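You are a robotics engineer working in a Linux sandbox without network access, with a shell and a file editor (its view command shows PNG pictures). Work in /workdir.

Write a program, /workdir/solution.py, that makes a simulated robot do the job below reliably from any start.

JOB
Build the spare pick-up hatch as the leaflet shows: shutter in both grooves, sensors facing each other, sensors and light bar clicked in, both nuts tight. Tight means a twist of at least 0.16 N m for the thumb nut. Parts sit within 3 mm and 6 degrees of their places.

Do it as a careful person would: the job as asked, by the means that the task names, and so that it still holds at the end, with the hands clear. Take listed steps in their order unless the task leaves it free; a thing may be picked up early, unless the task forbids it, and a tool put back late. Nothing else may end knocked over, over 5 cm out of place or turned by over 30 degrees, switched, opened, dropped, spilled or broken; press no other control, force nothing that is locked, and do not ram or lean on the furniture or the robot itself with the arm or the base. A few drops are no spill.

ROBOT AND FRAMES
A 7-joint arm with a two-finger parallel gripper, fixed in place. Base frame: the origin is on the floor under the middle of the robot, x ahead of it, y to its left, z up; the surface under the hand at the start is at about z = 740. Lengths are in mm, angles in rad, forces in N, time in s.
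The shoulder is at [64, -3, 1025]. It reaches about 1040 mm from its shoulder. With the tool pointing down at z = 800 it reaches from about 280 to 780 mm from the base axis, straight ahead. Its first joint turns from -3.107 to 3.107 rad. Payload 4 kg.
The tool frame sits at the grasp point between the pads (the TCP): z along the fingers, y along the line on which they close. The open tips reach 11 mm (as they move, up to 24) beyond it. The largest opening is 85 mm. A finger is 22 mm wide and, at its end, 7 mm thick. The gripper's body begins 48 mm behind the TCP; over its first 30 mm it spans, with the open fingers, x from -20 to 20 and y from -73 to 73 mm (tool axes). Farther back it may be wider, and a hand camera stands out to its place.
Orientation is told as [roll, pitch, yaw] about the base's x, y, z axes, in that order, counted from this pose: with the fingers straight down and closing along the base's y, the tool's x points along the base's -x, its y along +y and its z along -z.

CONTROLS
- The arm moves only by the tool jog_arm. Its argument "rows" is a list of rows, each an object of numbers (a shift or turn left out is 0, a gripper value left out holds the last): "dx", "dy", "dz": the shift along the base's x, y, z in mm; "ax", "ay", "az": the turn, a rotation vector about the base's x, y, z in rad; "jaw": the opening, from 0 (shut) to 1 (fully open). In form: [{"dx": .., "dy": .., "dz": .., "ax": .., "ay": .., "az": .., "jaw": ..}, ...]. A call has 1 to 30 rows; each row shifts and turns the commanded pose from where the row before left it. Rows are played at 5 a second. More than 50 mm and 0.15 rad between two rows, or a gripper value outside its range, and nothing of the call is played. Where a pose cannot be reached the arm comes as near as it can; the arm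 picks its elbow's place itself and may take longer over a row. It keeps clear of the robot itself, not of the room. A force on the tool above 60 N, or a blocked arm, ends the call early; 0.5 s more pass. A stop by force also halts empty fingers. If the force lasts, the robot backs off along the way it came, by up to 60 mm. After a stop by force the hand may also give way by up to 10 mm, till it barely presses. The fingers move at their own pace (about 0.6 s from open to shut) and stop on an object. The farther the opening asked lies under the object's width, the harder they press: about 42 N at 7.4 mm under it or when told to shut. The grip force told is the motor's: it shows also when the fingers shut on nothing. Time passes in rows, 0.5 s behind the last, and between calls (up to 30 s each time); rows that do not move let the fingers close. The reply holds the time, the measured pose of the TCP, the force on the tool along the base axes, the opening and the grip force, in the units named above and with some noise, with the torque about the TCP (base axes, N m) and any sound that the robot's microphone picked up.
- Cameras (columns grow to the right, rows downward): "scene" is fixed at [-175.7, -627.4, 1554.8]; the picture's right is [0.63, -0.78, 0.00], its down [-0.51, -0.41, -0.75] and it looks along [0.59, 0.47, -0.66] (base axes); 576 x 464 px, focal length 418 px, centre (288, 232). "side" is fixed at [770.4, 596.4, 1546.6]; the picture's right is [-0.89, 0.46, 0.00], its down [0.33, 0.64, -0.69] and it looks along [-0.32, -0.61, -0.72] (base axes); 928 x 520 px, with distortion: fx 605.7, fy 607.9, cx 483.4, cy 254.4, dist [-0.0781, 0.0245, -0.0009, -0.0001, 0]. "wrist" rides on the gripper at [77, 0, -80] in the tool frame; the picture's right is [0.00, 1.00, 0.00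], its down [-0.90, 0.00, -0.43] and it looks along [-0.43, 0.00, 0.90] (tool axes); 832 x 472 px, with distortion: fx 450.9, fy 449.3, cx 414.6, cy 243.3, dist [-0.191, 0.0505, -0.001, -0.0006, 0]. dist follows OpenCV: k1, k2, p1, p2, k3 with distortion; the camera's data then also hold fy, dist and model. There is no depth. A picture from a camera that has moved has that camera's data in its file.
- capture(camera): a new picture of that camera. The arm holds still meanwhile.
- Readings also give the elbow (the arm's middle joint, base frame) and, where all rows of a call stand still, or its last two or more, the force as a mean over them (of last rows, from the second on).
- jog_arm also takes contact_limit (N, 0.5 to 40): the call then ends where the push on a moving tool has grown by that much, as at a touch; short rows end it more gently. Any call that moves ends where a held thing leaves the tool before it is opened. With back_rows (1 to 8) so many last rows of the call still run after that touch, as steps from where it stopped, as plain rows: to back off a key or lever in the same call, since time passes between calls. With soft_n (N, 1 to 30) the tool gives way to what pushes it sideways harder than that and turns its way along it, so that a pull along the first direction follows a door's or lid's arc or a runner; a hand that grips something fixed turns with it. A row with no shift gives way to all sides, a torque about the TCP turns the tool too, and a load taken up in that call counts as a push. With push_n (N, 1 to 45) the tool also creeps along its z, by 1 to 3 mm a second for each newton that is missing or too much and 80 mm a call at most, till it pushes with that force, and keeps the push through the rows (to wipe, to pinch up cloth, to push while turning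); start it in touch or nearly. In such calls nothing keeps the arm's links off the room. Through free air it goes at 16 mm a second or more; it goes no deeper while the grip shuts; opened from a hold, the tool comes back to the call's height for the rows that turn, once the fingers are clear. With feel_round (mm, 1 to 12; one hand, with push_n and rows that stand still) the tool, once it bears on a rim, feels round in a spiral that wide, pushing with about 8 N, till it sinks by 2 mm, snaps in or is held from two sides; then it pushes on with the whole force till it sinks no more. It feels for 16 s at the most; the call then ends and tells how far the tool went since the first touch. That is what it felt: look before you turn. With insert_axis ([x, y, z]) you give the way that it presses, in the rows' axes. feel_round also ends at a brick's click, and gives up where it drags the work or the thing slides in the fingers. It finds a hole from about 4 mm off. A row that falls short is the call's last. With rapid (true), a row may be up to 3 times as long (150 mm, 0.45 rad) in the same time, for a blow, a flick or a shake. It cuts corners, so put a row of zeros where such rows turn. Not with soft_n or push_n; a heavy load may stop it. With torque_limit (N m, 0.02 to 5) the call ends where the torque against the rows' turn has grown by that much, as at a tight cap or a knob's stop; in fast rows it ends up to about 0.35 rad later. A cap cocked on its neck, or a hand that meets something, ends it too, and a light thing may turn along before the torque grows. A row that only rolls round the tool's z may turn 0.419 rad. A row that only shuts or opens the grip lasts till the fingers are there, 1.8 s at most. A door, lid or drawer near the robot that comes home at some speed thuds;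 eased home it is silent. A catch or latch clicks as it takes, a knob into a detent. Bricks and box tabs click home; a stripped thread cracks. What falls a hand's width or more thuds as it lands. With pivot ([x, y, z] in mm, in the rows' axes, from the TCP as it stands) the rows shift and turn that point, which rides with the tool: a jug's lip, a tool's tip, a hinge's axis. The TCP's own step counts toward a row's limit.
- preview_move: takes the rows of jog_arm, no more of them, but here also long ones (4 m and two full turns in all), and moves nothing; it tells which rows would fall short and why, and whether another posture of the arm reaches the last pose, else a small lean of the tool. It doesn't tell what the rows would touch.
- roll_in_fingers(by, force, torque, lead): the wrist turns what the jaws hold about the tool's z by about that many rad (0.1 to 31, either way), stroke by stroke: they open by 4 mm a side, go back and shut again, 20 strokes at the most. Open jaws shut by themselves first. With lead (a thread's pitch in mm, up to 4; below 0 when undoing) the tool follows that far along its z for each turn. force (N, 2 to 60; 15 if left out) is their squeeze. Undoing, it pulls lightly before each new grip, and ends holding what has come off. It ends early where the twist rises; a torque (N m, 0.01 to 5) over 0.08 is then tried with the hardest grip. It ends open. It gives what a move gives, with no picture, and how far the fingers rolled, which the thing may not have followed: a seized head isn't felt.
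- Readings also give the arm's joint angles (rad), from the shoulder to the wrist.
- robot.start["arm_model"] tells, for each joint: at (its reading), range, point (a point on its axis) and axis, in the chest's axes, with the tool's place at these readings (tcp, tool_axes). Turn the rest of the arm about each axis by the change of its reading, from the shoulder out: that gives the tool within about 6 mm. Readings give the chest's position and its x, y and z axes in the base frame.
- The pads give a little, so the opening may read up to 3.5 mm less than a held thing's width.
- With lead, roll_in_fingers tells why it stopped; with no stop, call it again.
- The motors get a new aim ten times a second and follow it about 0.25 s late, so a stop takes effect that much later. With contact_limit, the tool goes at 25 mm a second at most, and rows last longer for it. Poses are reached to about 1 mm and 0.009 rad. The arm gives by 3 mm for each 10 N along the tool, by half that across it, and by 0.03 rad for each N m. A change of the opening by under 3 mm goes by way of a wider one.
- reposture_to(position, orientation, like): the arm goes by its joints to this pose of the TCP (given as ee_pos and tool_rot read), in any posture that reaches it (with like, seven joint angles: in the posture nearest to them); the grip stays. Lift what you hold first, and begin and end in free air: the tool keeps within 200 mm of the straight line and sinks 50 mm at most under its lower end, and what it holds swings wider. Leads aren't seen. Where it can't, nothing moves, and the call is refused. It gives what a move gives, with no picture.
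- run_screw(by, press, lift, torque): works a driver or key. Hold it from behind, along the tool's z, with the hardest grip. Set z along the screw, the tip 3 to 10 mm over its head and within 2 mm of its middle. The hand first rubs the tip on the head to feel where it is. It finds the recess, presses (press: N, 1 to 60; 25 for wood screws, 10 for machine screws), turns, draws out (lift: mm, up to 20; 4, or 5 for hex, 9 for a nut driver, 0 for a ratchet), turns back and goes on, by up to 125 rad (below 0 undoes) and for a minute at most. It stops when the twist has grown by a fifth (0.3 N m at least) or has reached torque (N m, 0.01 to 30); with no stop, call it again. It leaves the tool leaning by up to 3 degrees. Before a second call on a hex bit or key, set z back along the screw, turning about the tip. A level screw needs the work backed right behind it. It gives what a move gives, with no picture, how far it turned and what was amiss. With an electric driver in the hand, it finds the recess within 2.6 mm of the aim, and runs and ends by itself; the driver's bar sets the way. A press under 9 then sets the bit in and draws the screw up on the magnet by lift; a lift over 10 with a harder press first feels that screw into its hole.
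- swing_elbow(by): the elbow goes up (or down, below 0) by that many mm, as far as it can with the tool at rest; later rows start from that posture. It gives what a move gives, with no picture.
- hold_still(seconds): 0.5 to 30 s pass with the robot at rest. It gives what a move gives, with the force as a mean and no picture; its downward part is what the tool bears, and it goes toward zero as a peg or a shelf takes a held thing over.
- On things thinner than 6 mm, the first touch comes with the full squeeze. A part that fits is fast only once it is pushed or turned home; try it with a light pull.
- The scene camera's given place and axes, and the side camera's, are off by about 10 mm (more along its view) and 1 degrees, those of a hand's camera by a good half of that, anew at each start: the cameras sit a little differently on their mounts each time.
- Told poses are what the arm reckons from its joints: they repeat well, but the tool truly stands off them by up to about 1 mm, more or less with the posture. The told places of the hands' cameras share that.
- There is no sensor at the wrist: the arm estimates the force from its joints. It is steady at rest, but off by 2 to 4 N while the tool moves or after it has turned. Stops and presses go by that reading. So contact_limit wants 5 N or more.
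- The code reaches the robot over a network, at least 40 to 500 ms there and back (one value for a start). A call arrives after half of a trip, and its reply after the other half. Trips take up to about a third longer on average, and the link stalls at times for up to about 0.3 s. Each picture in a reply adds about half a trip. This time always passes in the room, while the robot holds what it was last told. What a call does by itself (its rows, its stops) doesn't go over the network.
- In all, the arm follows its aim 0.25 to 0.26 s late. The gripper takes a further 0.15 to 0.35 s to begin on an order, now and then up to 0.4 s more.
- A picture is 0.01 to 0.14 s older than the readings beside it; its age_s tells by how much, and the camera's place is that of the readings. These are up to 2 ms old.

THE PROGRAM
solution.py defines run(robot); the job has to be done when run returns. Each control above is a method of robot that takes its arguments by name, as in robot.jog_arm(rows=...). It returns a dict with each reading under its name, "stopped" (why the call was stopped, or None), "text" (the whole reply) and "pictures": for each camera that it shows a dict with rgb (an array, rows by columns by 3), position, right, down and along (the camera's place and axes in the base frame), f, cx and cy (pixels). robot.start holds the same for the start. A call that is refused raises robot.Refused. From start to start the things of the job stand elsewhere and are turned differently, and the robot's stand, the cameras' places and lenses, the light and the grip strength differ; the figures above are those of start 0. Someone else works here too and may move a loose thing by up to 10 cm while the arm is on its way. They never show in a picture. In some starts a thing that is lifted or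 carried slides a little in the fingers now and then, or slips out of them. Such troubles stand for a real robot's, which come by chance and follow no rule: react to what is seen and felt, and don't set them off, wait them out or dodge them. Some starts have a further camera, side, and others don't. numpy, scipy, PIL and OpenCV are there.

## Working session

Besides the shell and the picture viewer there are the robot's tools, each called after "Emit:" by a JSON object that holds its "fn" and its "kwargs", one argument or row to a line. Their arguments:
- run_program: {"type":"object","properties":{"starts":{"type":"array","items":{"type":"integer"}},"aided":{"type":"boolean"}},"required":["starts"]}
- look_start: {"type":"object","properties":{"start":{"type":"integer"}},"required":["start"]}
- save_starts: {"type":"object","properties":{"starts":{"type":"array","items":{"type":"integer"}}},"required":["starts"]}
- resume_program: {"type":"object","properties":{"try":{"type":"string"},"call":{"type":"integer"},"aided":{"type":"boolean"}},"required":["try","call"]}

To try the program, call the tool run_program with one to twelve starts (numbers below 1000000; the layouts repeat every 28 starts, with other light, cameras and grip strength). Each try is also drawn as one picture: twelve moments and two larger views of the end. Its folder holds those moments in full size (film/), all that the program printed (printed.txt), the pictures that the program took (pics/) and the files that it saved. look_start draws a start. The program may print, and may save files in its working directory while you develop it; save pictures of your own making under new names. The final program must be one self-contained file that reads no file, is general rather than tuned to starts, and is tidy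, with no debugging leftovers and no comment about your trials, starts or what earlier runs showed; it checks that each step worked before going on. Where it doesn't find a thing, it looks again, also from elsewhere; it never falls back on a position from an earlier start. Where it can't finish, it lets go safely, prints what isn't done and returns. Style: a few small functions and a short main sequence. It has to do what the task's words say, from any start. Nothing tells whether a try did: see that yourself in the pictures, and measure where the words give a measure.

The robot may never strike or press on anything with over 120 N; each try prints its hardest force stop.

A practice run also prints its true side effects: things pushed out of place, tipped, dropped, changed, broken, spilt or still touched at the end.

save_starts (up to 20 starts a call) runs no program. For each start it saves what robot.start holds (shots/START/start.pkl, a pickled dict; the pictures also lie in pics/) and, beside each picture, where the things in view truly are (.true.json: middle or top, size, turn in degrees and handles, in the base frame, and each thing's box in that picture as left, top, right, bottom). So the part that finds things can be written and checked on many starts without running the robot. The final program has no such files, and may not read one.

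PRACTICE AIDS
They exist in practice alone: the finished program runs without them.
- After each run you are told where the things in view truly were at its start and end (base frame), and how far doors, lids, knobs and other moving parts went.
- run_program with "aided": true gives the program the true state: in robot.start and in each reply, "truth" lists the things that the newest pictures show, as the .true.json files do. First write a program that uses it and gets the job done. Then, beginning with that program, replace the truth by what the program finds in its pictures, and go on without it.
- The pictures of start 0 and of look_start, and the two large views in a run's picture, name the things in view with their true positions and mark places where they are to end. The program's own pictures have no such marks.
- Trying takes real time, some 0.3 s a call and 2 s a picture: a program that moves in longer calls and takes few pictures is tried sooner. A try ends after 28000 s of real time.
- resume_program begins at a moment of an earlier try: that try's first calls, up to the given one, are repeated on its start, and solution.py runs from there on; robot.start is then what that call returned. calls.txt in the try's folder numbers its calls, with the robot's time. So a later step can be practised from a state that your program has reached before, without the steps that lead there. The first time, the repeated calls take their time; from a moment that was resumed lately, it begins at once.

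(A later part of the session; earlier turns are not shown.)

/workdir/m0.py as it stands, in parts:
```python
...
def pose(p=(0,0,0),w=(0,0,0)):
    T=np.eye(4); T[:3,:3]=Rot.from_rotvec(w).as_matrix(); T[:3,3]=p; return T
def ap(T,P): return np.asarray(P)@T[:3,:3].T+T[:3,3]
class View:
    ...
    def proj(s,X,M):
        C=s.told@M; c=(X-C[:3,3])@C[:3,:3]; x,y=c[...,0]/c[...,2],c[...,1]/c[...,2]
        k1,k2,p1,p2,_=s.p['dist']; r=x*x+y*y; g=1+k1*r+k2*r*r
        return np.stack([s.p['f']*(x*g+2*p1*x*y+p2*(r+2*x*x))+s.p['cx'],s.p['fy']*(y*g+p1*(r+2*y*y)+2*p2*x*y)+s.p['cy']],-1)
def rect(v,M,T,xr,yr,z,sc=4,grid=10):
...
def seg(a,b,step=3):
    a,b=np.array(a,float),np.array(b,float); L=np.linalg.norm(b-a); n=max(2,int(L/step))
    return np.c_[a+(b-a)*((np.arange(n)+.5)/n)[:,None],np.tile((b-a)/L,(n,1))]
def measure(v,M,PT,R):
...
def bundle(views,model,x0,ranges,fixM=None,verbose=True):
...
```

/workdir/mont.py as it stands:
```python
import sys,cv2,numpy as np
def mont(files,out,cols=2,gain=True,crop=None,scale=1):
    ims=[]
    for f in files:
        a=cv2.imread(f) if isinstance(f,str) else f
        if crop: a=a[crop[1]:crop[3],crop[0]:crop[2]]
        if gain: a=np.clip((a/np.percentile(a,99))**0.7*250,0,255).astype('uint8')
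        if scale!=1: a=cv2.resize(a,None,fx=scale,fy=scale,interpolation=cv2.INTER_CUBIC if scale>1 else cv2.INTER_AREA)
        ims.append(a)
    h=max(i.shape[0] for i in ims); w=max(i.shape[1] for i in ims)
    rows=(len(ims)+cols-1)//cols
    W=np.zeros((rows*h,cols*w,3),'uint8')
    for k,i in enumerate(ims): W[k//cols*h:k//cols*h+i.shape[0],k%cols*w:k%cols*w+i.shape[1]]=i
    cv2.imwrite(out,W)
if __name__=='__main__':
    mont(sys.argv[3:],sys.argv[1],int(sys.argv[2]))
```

View /workdir/v/a.png

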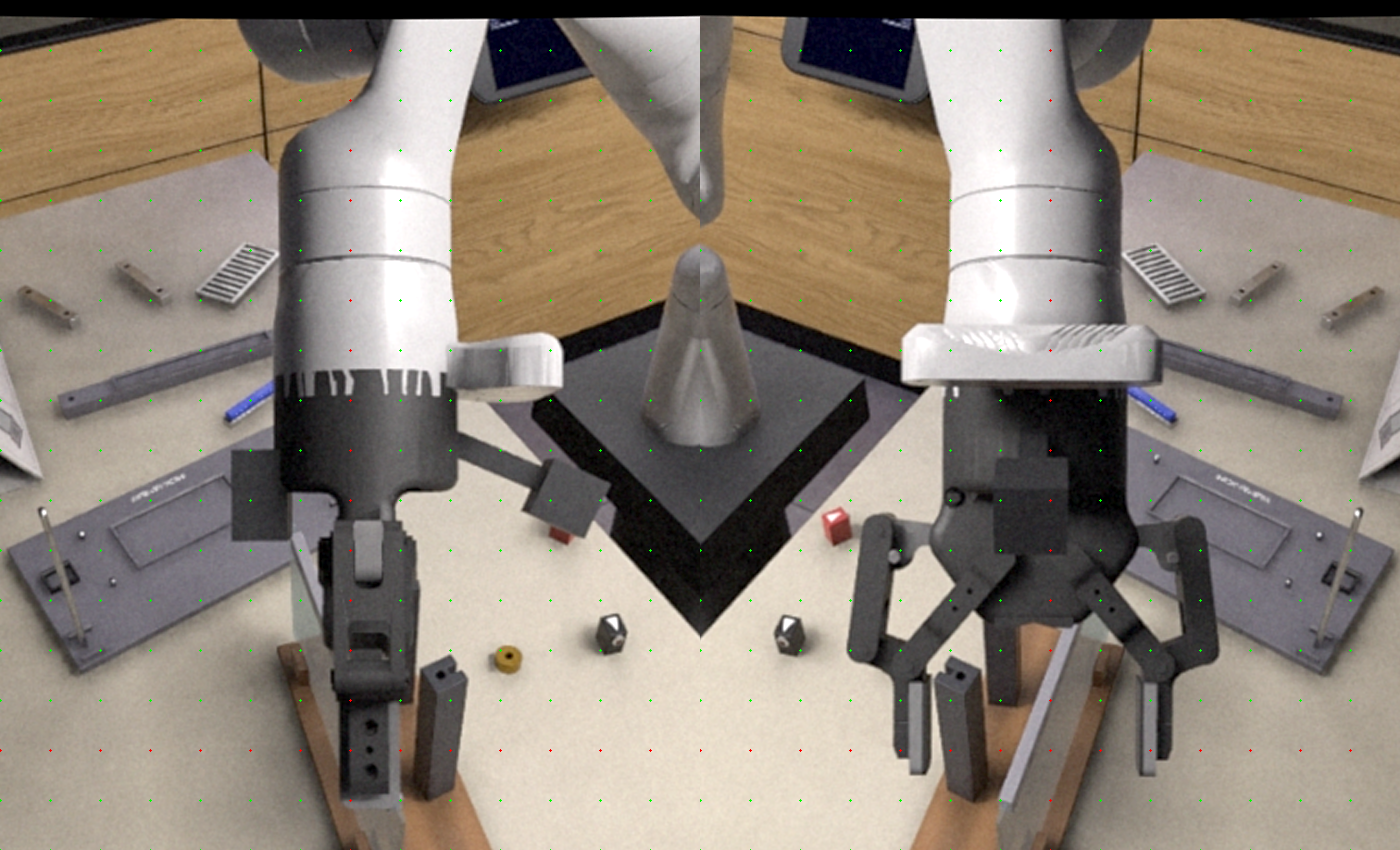

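View /workdir/v/b.png

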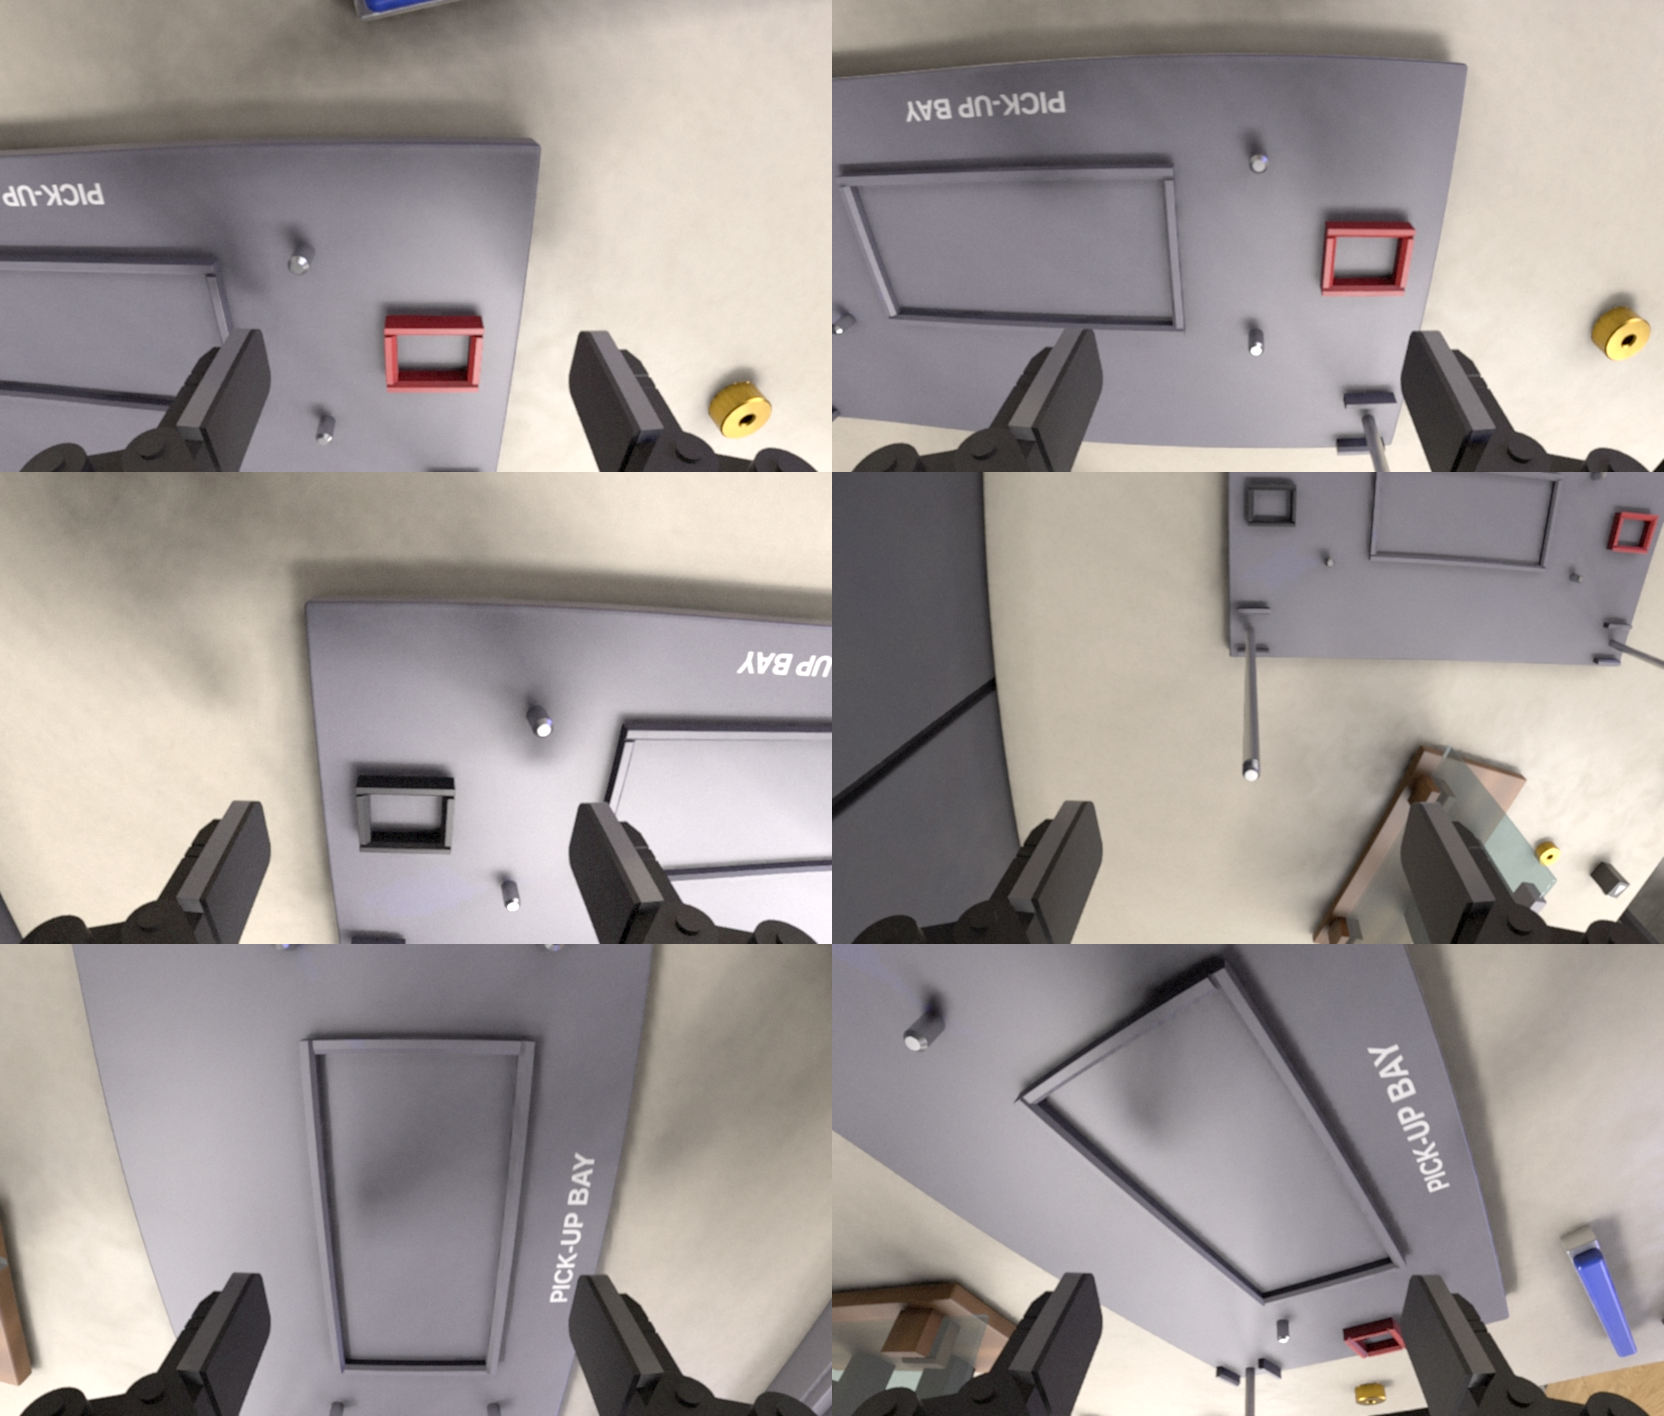

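```bash
cd /workdir; cat > m3.py <<'E'
from m0 import *
from mont import mont
np.set_printoptions(precision=2,suppress=True,linewidth=200)
def box_edges(b,counts,bottom=False):
    x0,x1,y0,y1,z0,z1=b; E=[];Q=[]
    lo=np.array([x0,y0,z0]);hi=np.array([x1,y1,z1])
    for ax in range(3):
        u,w=(ax+1)%3,(ax+2)%3; n=counts[ax]
        for a in (lo[u],hi[u]):
            for c in (lo[w],hi[w]):
                P=np.zeros((n,6)); P[:,ax]=lo[ax]+(hi[ax]-lo[ax])*(np.arange(n)+.5)/n; P[:,u]=a;P[:,w]=c;P[:,3+ax]=1; E.append(P)
    return np.vstack(E)
def inside(P,B):
    B=np.array(B); return ((P[:,None,0]>B[:,0])&(P[:,None,0]<B[:,1])&(P[:,None,1]>B[:,2])&(P[:,None,1]<B[:,3])&(P[:,None,2]>B[:,4])&(P[:,None,2]<B[:,5])).any(1)
def hidden(P,eye,B):
    B=np.array(B,float); lo=B[:,::2]+.05; hi=B[:,1::2]-.05; d=eye-P; d[d==0]=1e-9
    a=(lo[None]-P[:,None])/d[:,None]; b=(hi[None]-P[:,None])/d[:,None]
    t0=np.minimum(a,b).max(2); t1=np.maximum(a,b).min(2)
    return ((t1>t0)&(t1>0)&(t0<1)).any(1)
def ring(x,y,z,r,n=16):
    a=np.arange(n)*2*np.pi/n; return np.c_[x+r*np.cos(a),y+r*np.sin(a),0*a+z,-np.sin(a),np.cos(a),0*a]
def post(x,y,r,z0,z1,n,eye):
    d=np.array([eye[1]-y,x-eye[0]]); d=d/np.linalg.norm(d)*r; z=np.linspace(z0,z1,n)
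    return np.vstack([np.c_[0*z+x+s*d[0],0*z+y+s*d[1],z,0*z,0*z,0*z+1] for s in(1,-1)])
def frame(x,y,a,b,w,z0,z1): return [(x-a-w,x+a+w,y+b,y+b+w,z0,z1),(x-a-w,x+a+w,y-b-w,y-b,z0,z1),(x-a-w,x-a,y-b,y+b,z0,z1),(x+a,x+a+w,y-b,y+b,z0,z1)]
def fitdims(views,fn,par,p0,M=None,ranges=(5,3,2,2),step=3,out=None,free_views=False,z=740,bottom=False):
    keys=list(par); x0=np.r_[p0,[par[k] for k in keys]].astype(float)
    B0=fn(par)['boxes']; counts=[[max(1,int((b[2*i+1]-b[2*i])/step)) for i in range(3)] for b in B0]
    def raw(x,v):
        T=pose([x[0],x[1],z],[0,0,np.radians(x[2])]); g=fn(dict(zip(keys,x[3:]))); eye=ap(np.linalg.inv(T),v.told[:3,3])
        E=[box_edges(b,c) for b,c in zip(g['boxes'],counts)]; nb=sum(map(len,E))
        E+=[ring(*r) for r in g.get('rings',[])]+[post(*p,eye) for p in g.get('posts',[])]+g.get('lines',[])
        return T,np.vstack(E),nb,eye,g['boxes']
    keep={}
    for v in views:
        T,E,nb,eye,B=raw(x0,v); P=E[:nb,:3]; t=E[:nb,3:]; u=np.roll(t,1,1); w=np.roll(t,2,1)
        cnt=sum(inside(P+.02*(a*u+b*w),B)*1 for a in(1,-1) for b in(1,-1))
        k=np.r_[(cnt==1)&((P[:,2]>.1)|bottom),np.ones(len(E)-nb,bool)]; keep[v]=k&~hidden(E[:,:3],eye,B)
    def model(x,v):
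        T,E,*_=raw(x,v); E=E[keep[v]]; return np.c_[ap(T,E[:,:3]),E[:,3:]@T[:3,:3].T]
    M,x=bundle(views,model,x0,ranges,fixM=M)
    print('mount',x[:6],'pose',x[6:9],{k:round(float(a),2) for k,a in zip(keys,x[9:])})
    if out:
        ims=[]
        for v in views[:out[1]]:
            uv=v.proj(model(x[6:],v)[:,:3],M); a=np.clip((v.rgb[...,::-1]/np.percentile(v.rgb,99))**.8*250,0,255).astype('uint8'); a=cv2.resize(a,None,fx=2,fy=2,interpolation=cv2.INTER_CUBIC)
            for q in uv:
                if abs(q).max()<3000: cv2.circle(a,(int((q[0]*2+.5)*16),int((q[1]*2+.5)*16)),12,(0,255,0),-1,cv2.LINE_AA,4)
            ims.append(a)
        mont(ims,out[0],1,gain=False)
    return M,x
def sill(p):
    B=[(-158,158,-85,85,0,p['h'])]+frame(0,p['fy'],p['fa'],p['fb'],p['fw'],p['h'],p['fz'])
    rings=[];posts=[]
    for s in(1,-1):
        B+=frame(s*p['sx'],p['sy'],p['sa'],p['sb'],p['sw'],p['h'],p['sz'])
        for t in(1,-1):
            xs=sorted([s*p['c0'],s*p['c1']]); ys=sorted([p['ry']+t*p['ci'],p['ry']+t*p['co']]); B.append((*xs,*ys,p['h'],p['cz']))
            rings.append((s*p['px'],p['py']+t*p['pd'],p['pz'],p['pr']))
        posts.append((s*p['rx'],p['ry'],p['rr'],30,190,40)); rings.append((s*p['rx'],p['ry'],p['rz'],p['rt']))
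    return dict(boxes=B,rings=rings,posts=posts)
if __name__=='__main__':
    R='runs/006_start0/'
    vs=[View(R+n+'.pkl') for n in ['near4','low1']+[f'sill{k}' for k in range(6)]+[f'near{k}' for k in (0,1,2,3,5,6,7,8,10)]+[f'rod{k}' for k in range(11,15)]+['low0']]
    def outline(x,v):
        T=pose([x[0],x[1],740+x[3]],[0,0,np.radians(x[2])]); c=[(-158,-85,0),(158,-85,0),(158,85,0),(-158,85,0)]
        E=np.vstack([seg(c[i],c[i-1]) for i in range(4)])
        return np.c_[ap(T,E[:,:3]),E[:,3:]@T[:3,:3].T]
    M,x=bundle(vs[2:8],outline,np.array([601,-87,7,10.]),[16,10,6,3,2]); print(x)
    for v in vs: v.told=v.told@M
    par=dict(h=10,fy=-18,fa=61,fb=29,fw=3,fz=14,sx=130,sy=-18,sa=11.6,sb=9.6,sw=3,sz=18,c0=132,c1=154,ci=13,co=16,cz=18,px=92,py=-18,pd=35,pz=20,pr=2,rx=143,ry=65,rr=3,rz=197,rt=2)
    M2,x=fitdims(vs,sill,par,x[6:9],out=('v/a.png',2),ranges=(6,4,3,2))
    pickle.dump((M@M2,x),open('cal0.pkl','wb'))
E
time python3 m3.py
```

```text
n 1785 med 0.238
[ -0.73  -2.79  -5.23  -0.11  -0.7   -1.32 601.59 -88.38   7.13  10.74]
n 12879 med 0.498
mount [ 0.51  0.94  0.37  0.21 -0.19  0.61] pose [601.67 -88.21   6.76] {'h': 10.54, 'fy': -18.54, 'fa': 61.44, 'fb': 29.34, 'fw': 2.84, 'fz': 14.14, 'sx': 130.11, 'sy': -18.52, 'sa': 11.37, 'sb': 9.28, 'sw': 3.5, 'sz': 16.92, 'c0': 130.42, 'c1': 151.77, 'ci': 16.71, 'co': 16.71, 'cz': 18.1, 'px': 92.14, 'py': -18.7, 'pd': 35.0, 'pz': 21.64, 'pr': 1.77, 'rx': 143.32, 'ry': 64.88, 'rr': 2.81, 'rz': 195.41, 'rt': 1.92}
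real	2m29.128s
user	2m43.181s
sys	0m0.333s
```

View /workdir/v/a.png

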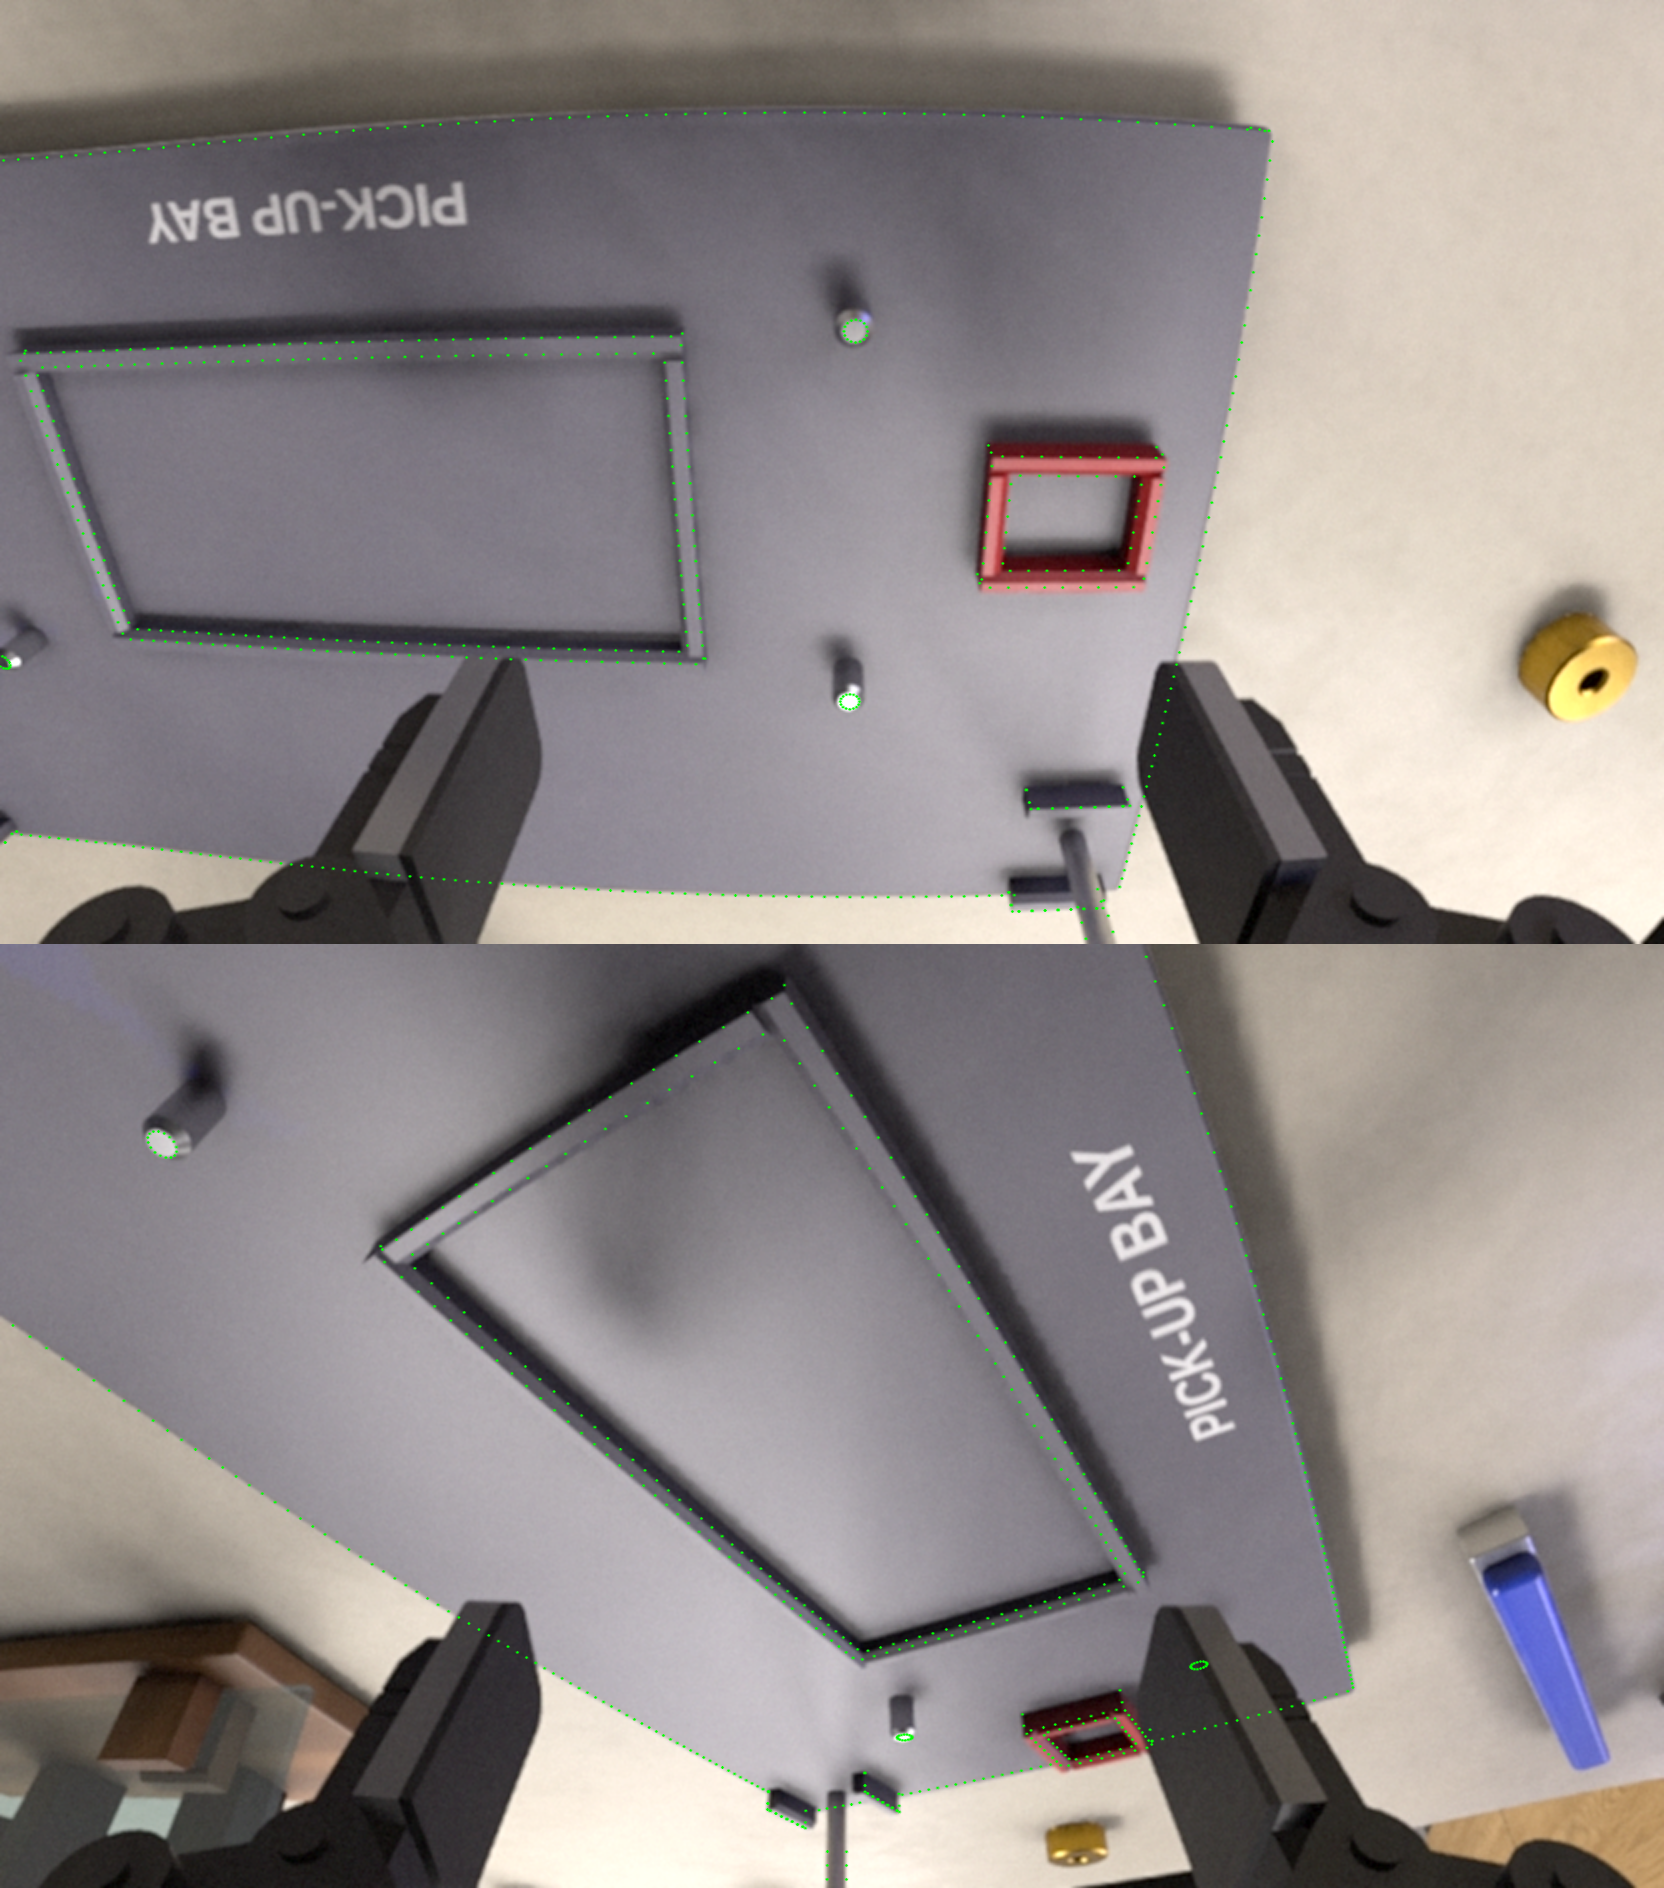

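```bash
cd /workdir; cat > m4.py <<'E'
from m3 import *
import m0
def shape_edges(g,step=2.5):
    B=g['boxes']; E=np.vstack([box_edges(b,[max(1,int((b[2*i+1]-b[2*i])/step)) for i in range(3)]) for b in B])
    P=E[:,:3]; t=E[:,3:]; u=np.roll(t,1,1); w=np.roll(t,2,1)
    cnt=sum(inside(P+.02*(a*u+b*w),B)*1 for a in(1,-1) for b in(1,-1))
    return np.vstack([E[(cnt==1)&(P[:,2]>.1)]]+[ring(*r) for r in g.get('rings',[])])
def viewfit(v,M,T,g,E0,ranges=(4,3,2,2)):
    eye=ap(np.linalg.inv(T),(v.told@M)[:3,3]); E=np.vstack([E0]+[post(*p,eye) for p in g['posts']]); E=E[~hidden(E[:,:3],eye,g['boxes'])]
    W=np.c_[ap(T,E[:,:3]),E[:,3:]@T[:3,:3].T]; x=np.zeros(6)
    for R in ranges:
        q,n,ok=measure(v,M@pose(x[:3],x[3:]/100),W,R)
        r=least_squares(lambda x:((v.proj(W[ok,:3],M@pose(x[:3],x[3:]/100))-q[ok])*n[ok]).sum(1),x,loss='cauchy',f_scale=.4); x=r.x
    return x,np.median(abs(r.fun)),ok.sum()
par={'h': 10.5, 'fy': -18.4, 'fa': 61.44, 'fb': 29.34, 'fw': 2.84, 'fz': 14.14, 'sx': 130.11, 'sy': -18.4, 'sa': 11.37, 'sb': 9.28, 'sw': 3.5, 'sz': 16.92, 'c0': 130.42, 'c1': 151.77, 'ci': 13.7, 'co': 16.7, 'cz': 18.1, 'px': 92.14, 'py': -18.5, 'pd': 35.0, 'pz': 21.64, 'pr': 1.77, 'rx': 143.32, 'ry': 64.88, 'rr': 2.81, 'rz': 195.41, 'rt': 1.92}
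if __name__=='__main__':
  g=sill(par); E0=shape_edges(g)
  for R,cal,names in (('runs/006_start0/','cal0',[f'sill{k}' for k in range(6)]+[f'near{k}' for k in range(11)]+[f'rod{k}' for k in range(11,15)]+['low0','low1','jaw1']),('runs/004_start9/','cal9',[f'sill{k}' for k in range(9)])):
    M,x=pickle.load(open(cal+'.pkl','rb')); T=pose([x[6],x[7],740],[0,0,np.radians(x[8])])
    for n in names:
        v=View(R+n+'.pkl'); d,med,k=viewfit(v,M,T,g,E0)
        C=v.told@M; D=C@pose(d[:3],d[3:]/100)@np.linalg.inv(C); tcp=ap(v.told,[0,35,105])
        print(n,'tcp shift',(ap(D,tcp)-tcp),'rot mrad',Rot.from_matrix(D[:3,:3]).as_rotvec()*1000,round(med,2),k)
E
time python3 m4.py
```

```text
sill0 tcp shift [-0.43  0.01  1.05] rot mrad [ 0.48 -3.41  0.45] 0.29 1029
sill1 tcp shift [-2.07 -1.39 -0.61] rot mrad [ 5.99 -5.38 -2.15] 0.4 869
sill2 tcp shift [-0.99 -0.39 -0.55] rot mrad [ 1.42 -2.65 -1.38] 0.42 881
sill3 tcp shift [-0.44  0.16  0.52] rot mrad [-0.78 -2.34  0.72] 0.32 1009
sill4 tcp shift [-0.37 -0.42 -0.41] rot mrad [ 1.43 -1.22 -0.26] 0.37 1114
sill5 tcp shift [ 0.14 -0.44 -0.19] rot mrad [ 2.33 -1.13  0.86] 0.45 1098
near0 tcp shift [0.79 0.08 0.01] rot mrad [1.35 2.07 1.27] 0.41 692
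near1 tcp shift [ 0.23  0.03 -0.1 ] rot mrad [ 1.12  0.11 -0.14] 0.33 613
near2 tcp shift [-0.26 -0.13 -0.53] rot mrad [ 3.84 -3.29 -1.66] 0.27 437
near3 tcp shift [-0.14 -0.17 -0.29] rot mrad [10.12  1.45 -2.61] 0.34 310
near4 tcp shift [0.04 0.1  0.16] rot mrad [-0.68  2.2   2.14] 0.29 573
near5 tcp shift [ 0.59  0.34 -0.09] rot mrad [-0.7   3.04  1.62] 0.36 660
near6 tcp shift [-0.57  0.    0.11] rot mrad [ 0.48 -4.34 -2.25] 0.31 630
near7 tcp shift [ 0.66 -0.02  0.37] rot mrad [-4.38 -2.97 -1.2 ] 0.25 423
near8 tcp shift [ 0.17 -0.24  0.73] rot mrad [ 2.71 -7.79 -2.07] 0.32 327
near9 tcp shift [ 0.45 -0.06 -0.2 ] rot mrad [ 3.48  0.29 -0.3 ] 0.28 644
near10 tcp shift [-0.25  0.21 -0.31] rot mrad [ 1.77 -1.17 -0.9 ] 0.48 797
rod11 tcp shift [-0.03 -0.39  1.29] rot mrad [ 0.63 -0.98 -0.87] 0.42 742
rod12 tcp shift [-0.21  0.53  0.42] rot mrad [-1.03 -3.75  0.59] 0.41 942
rod13 tcp shift [ 0.12 -0.03  1.22] rot mrad [ 0.19  0.01 -1.01] 0.28 464
rod14 tcp shift [-0.3  -0.29  0.23] rot mrad [ 2.78 -0.61  0.22] 0.33 764
low0 tcp shift [-1.45  0.63 -0.02] rot mrad [-5.56 -9.33 -0.93] 0.27 281
low1 tcp shift [-0.27  0.14 -0.25] rot mrad [-0.2  -2.79  0.86] 0.25 552
jaw1 tcp shift [-1.54 -0.09  0.1 ] rot mrad [-0.6  -4.74  0.03] 0.41 769
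sill0 tcp shift [ 1.85 -0.92 -2.04] rot mrad [ 2.85  9.28 -0.32] 0.44 1081
sill1 tcp shift [ 1.17  1.93 -1.67] rot mrad [-6.28  6.02 -0.83] 0.45 980
sill2 tcp shift [-0.81  2.69 -2.31] rot mrad [-8.19 -0.62 -1.05] 0.34 1038
sill3 tcp shift [ 1.24  0.74 -0.85] rot mrad [-1.81  5.16  0.23] 0.48 971
sill4 tcp shift [ 1.62 -1.96 -1.26] rot mrad [ 6.68  6.65 -0.17] 0.53 1050
sill5 tcp shift [-2.79 -1.21 -0.63] rot mrad [ 3.73 -9.45 -1.78] 0.46 995
sill6 tcp shift [-2.69 -0.04 -2.02] rot mrad [ 0.91 -7.5  -0.05] 0.32 1058
sill7 tcp shift [-2.76  0.84 -0.94] rot mrad [-2.67 -8.57  0.38] 0.56 959
sill8 tcp shift [ 1.31 -1.97 -1.18] rot mrad [ 6.27  6.65 -0.35] 0.56 1040
real	0m2.622s
user	0m2.632s
sys	0m0.100s
```

```bash
cd /workdir; cat > m5.py <<'E'
from m4 import *
R='runs/004_start9/'
vs=[View(R+f'sill{k}.pkl') for k in range(9)]
M,x=fitdims(vs,lambda p:sill(par),{},[481.2,-57.7,-94],ranges=(12,8,5,3,2,2),step=4)
pickle.dump((M,x),open('cal9.pkl','wb'))
def T(x,y,yaw): return pose([x+1.2,y+.3,740],[0,0,np.radians(yaw)])
V=lambda n:View(R+n+'.pkl')
mont([rect(V(n),M,T(421,314,-169),(-25,25),(-20,20),172,sc=10,grid=5) for n in ('g10','g11','g13')]+
     [rect(V(n),M,T(661,99,178),(-25,25),(-20,20),32,sc=10,grid=5) for n in ('recv0','recv1','recv3')]+
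     [rect(V(n),M,T(486,271,-89),xr,(-20,20),164,sc=10,grid=5) for n,xr in (('g11',(-145,-95)),('g20',(95,145)),('g22',(95,145)))]+
     [rect(V(n),M,T(418,-323,171),xr,(-20,20),17,sc=10,grid=5) for n,xr in (('light3',(-100,-50)),('light3',(50,100)),('head2',(-100,-50)))]
     ,'v/a.png',3,gain=False)
E
time python3 m5.py
```

```text
n 6354 med 0.504
mount [-2.17 -0.71  3.52  0.03 -0.07 -0.93] pose [481.91 -57.87 -94.51] {}
real	0m8.323s
user	0m11.433s
sys	0m0.201s
```

View /workdir/v/a.png

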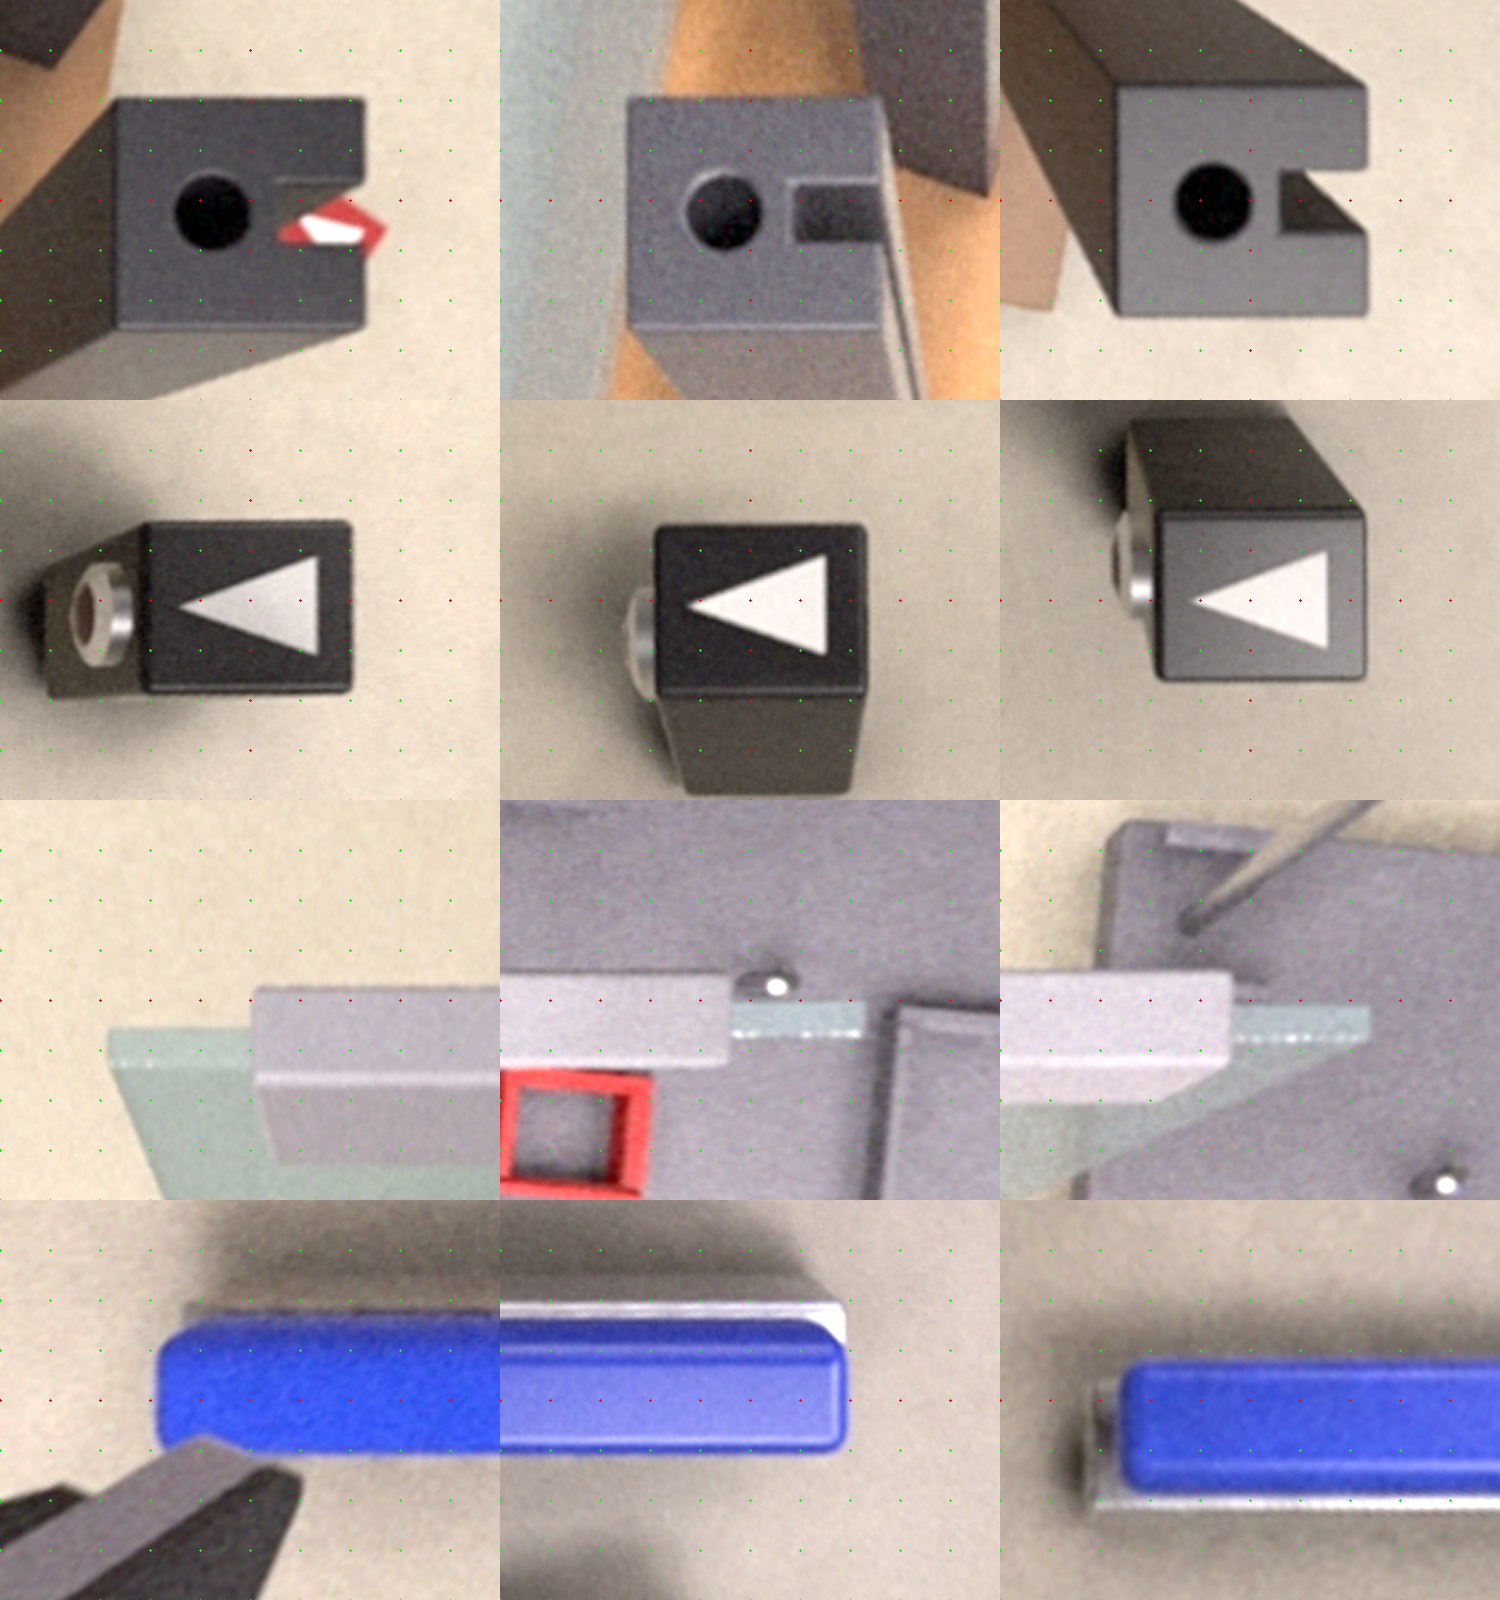

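```bash
cd /workdir; ls; cat > m6.py <<'E'
from m4 import *
R='runs/004_start9/'
V=lambda n:View(R+n+'.pkl')
M,x=pickle.load(open('cal9.pkl','rb'))
def guide(p):
    a,b=p['a'],p['b']
    return dict(boxes=[(-a,p['g'],-b,b,12,p['z']),(p['g'],a,p['w'],b,12,p['z']),(p['g'],a,-b,-p['w'],12,p['z'])],rings=[(p['hx'],0,p['z'],p['hr'])])
gp=dict(a=13,b=12,g=4,w=3,z=172,hx=-3,hr=3.8)
fitdims([V(n) for n in('g10','g11','g12','g13','g21','g22','g20','g23','pane0','pane1')],guide,gp,[422.5,314.5,-169],M=M,step=1.5)
fitdims([V(n) for n in('g10','g11','g12','g13','g21','g22','g20','g23','pane0','pane1')],guide,gp,[424.5,225.5,171],M=M,step=1.5)
def sensor(p):
    a,b,z=p['a'],p['b'],p['z']; t=[(p['t0'],0,z),(p['t1'],p['tw'],z),(p['t1'],-p['tw'],z)]
    L=[]
    for i in range(3):
        u,w=np.array(t[i]),np.array(t[i-1]); L.append(np.c_[u+(w-u)*np.linspace(.15,.85,8)[:,None],np.tile((w-u)/np.linalg.norm(w-u),(8,1))])
    return dict(boxes=[(-a,a,-b,b,0,z)],lines=L)
sp=dict(a=11,b=9,z=32,t0=7.5,t1=-7,tw=5)
fitdims([V(n) for n in('recv0','recv1','recv3')],sensor,sp,[661,99.5,-2],M=M,step=1.5)
def rail(p): return dict(boxes=[(-p['a'],p['a'],-p['b'],p['b'],0,p['z'])],rings=[(0,s*p['d'],p['z'],p['r']) for s in(1,-1)])
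fitdims([V(n) for n in('rail0','rail1','rail2','rail3')],rail,dict(a=8,b=50,z=15,d=35,r=3.8),[613,-392,32],M=M,step=2)
def grid(p):
    a,b,z=p['a'],p['b'],p['z']
    B=[(-a,a,b-p['w'],b,0,z),(-a,a,-b,-b+p['w'],0,z)]+[(i*p['s']-p['t'],i*p['s']+p['t'],-b+p['w'],b-p['w'],p['z0'],z) for i in range(-5,6)]
    return dict(boxes=B)
fitdims([V(n) for n in('grid0','grid1','grid2','grid3')],grid,dict(a=60,b=28,z=12,w=6,s=11.4,t=2.8,z0=8),[399.5,-456,-49],M=M,step=2,out=('v/a.png',2))
E
time python3 m6.py
```

```text
base0.py
cal0.pkl
cal9.pkl
m0.py
m1.py
m2.py
m3.py
m4.py
m5.py
mont.py
pics
runs
shots
solution.py
start0
truth.py
v
n 3839 med 0.411
mount [0. 0. 0. 0. 0. 0.] pose [ 422.38  315.09 -168.15] {'a': 12.75, 'b': 11.68, 'g': 3.9, 'w': 2.95, 'z': 170.38, 'hx': -2.82, 'hr': 3.67}
n 4013 med 0.357
mount [0. 0. 0. 0. 0. 0.] pose [424.06 225.89 171.26] {'a': 12.69, 'b': 11.84, 'g': 4.05, 'w': 2.78, 'z': 170.08, 'hx': -2.82, 'hr': 3.63}
n 404 med 0.32
mount [0. 0. 0. 0. 0. 0.] pose [661.07  99.76  -1.52] {'a': 10.6, 'b': 8.76, 'z': 30.56, 't0': 7.95, 't1': -6.46, 'tw': 5.1}
n 567 med 0.411
mount [0. 0. 0. 0. 0. 0.] pose [ 613.21 -391.38   32.32] {'a': 7.79, 'b': 49.33, 'z': 13.93, 'd': 34.8, 'r': 3.66}
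n 3280 med 0.478
mount [0. 0. 0. 0. 0. 0.] pose [ 399.37 -454.81  -49.33] {'a': 59.62, 'b': 27.63, 'z': 10.32, 'w': 5.3, 's': 11.5, 't': 2.41, 'z0': 6.42}
real	0m9.926s
user	0m16.120s
sys	0m0.244s
```

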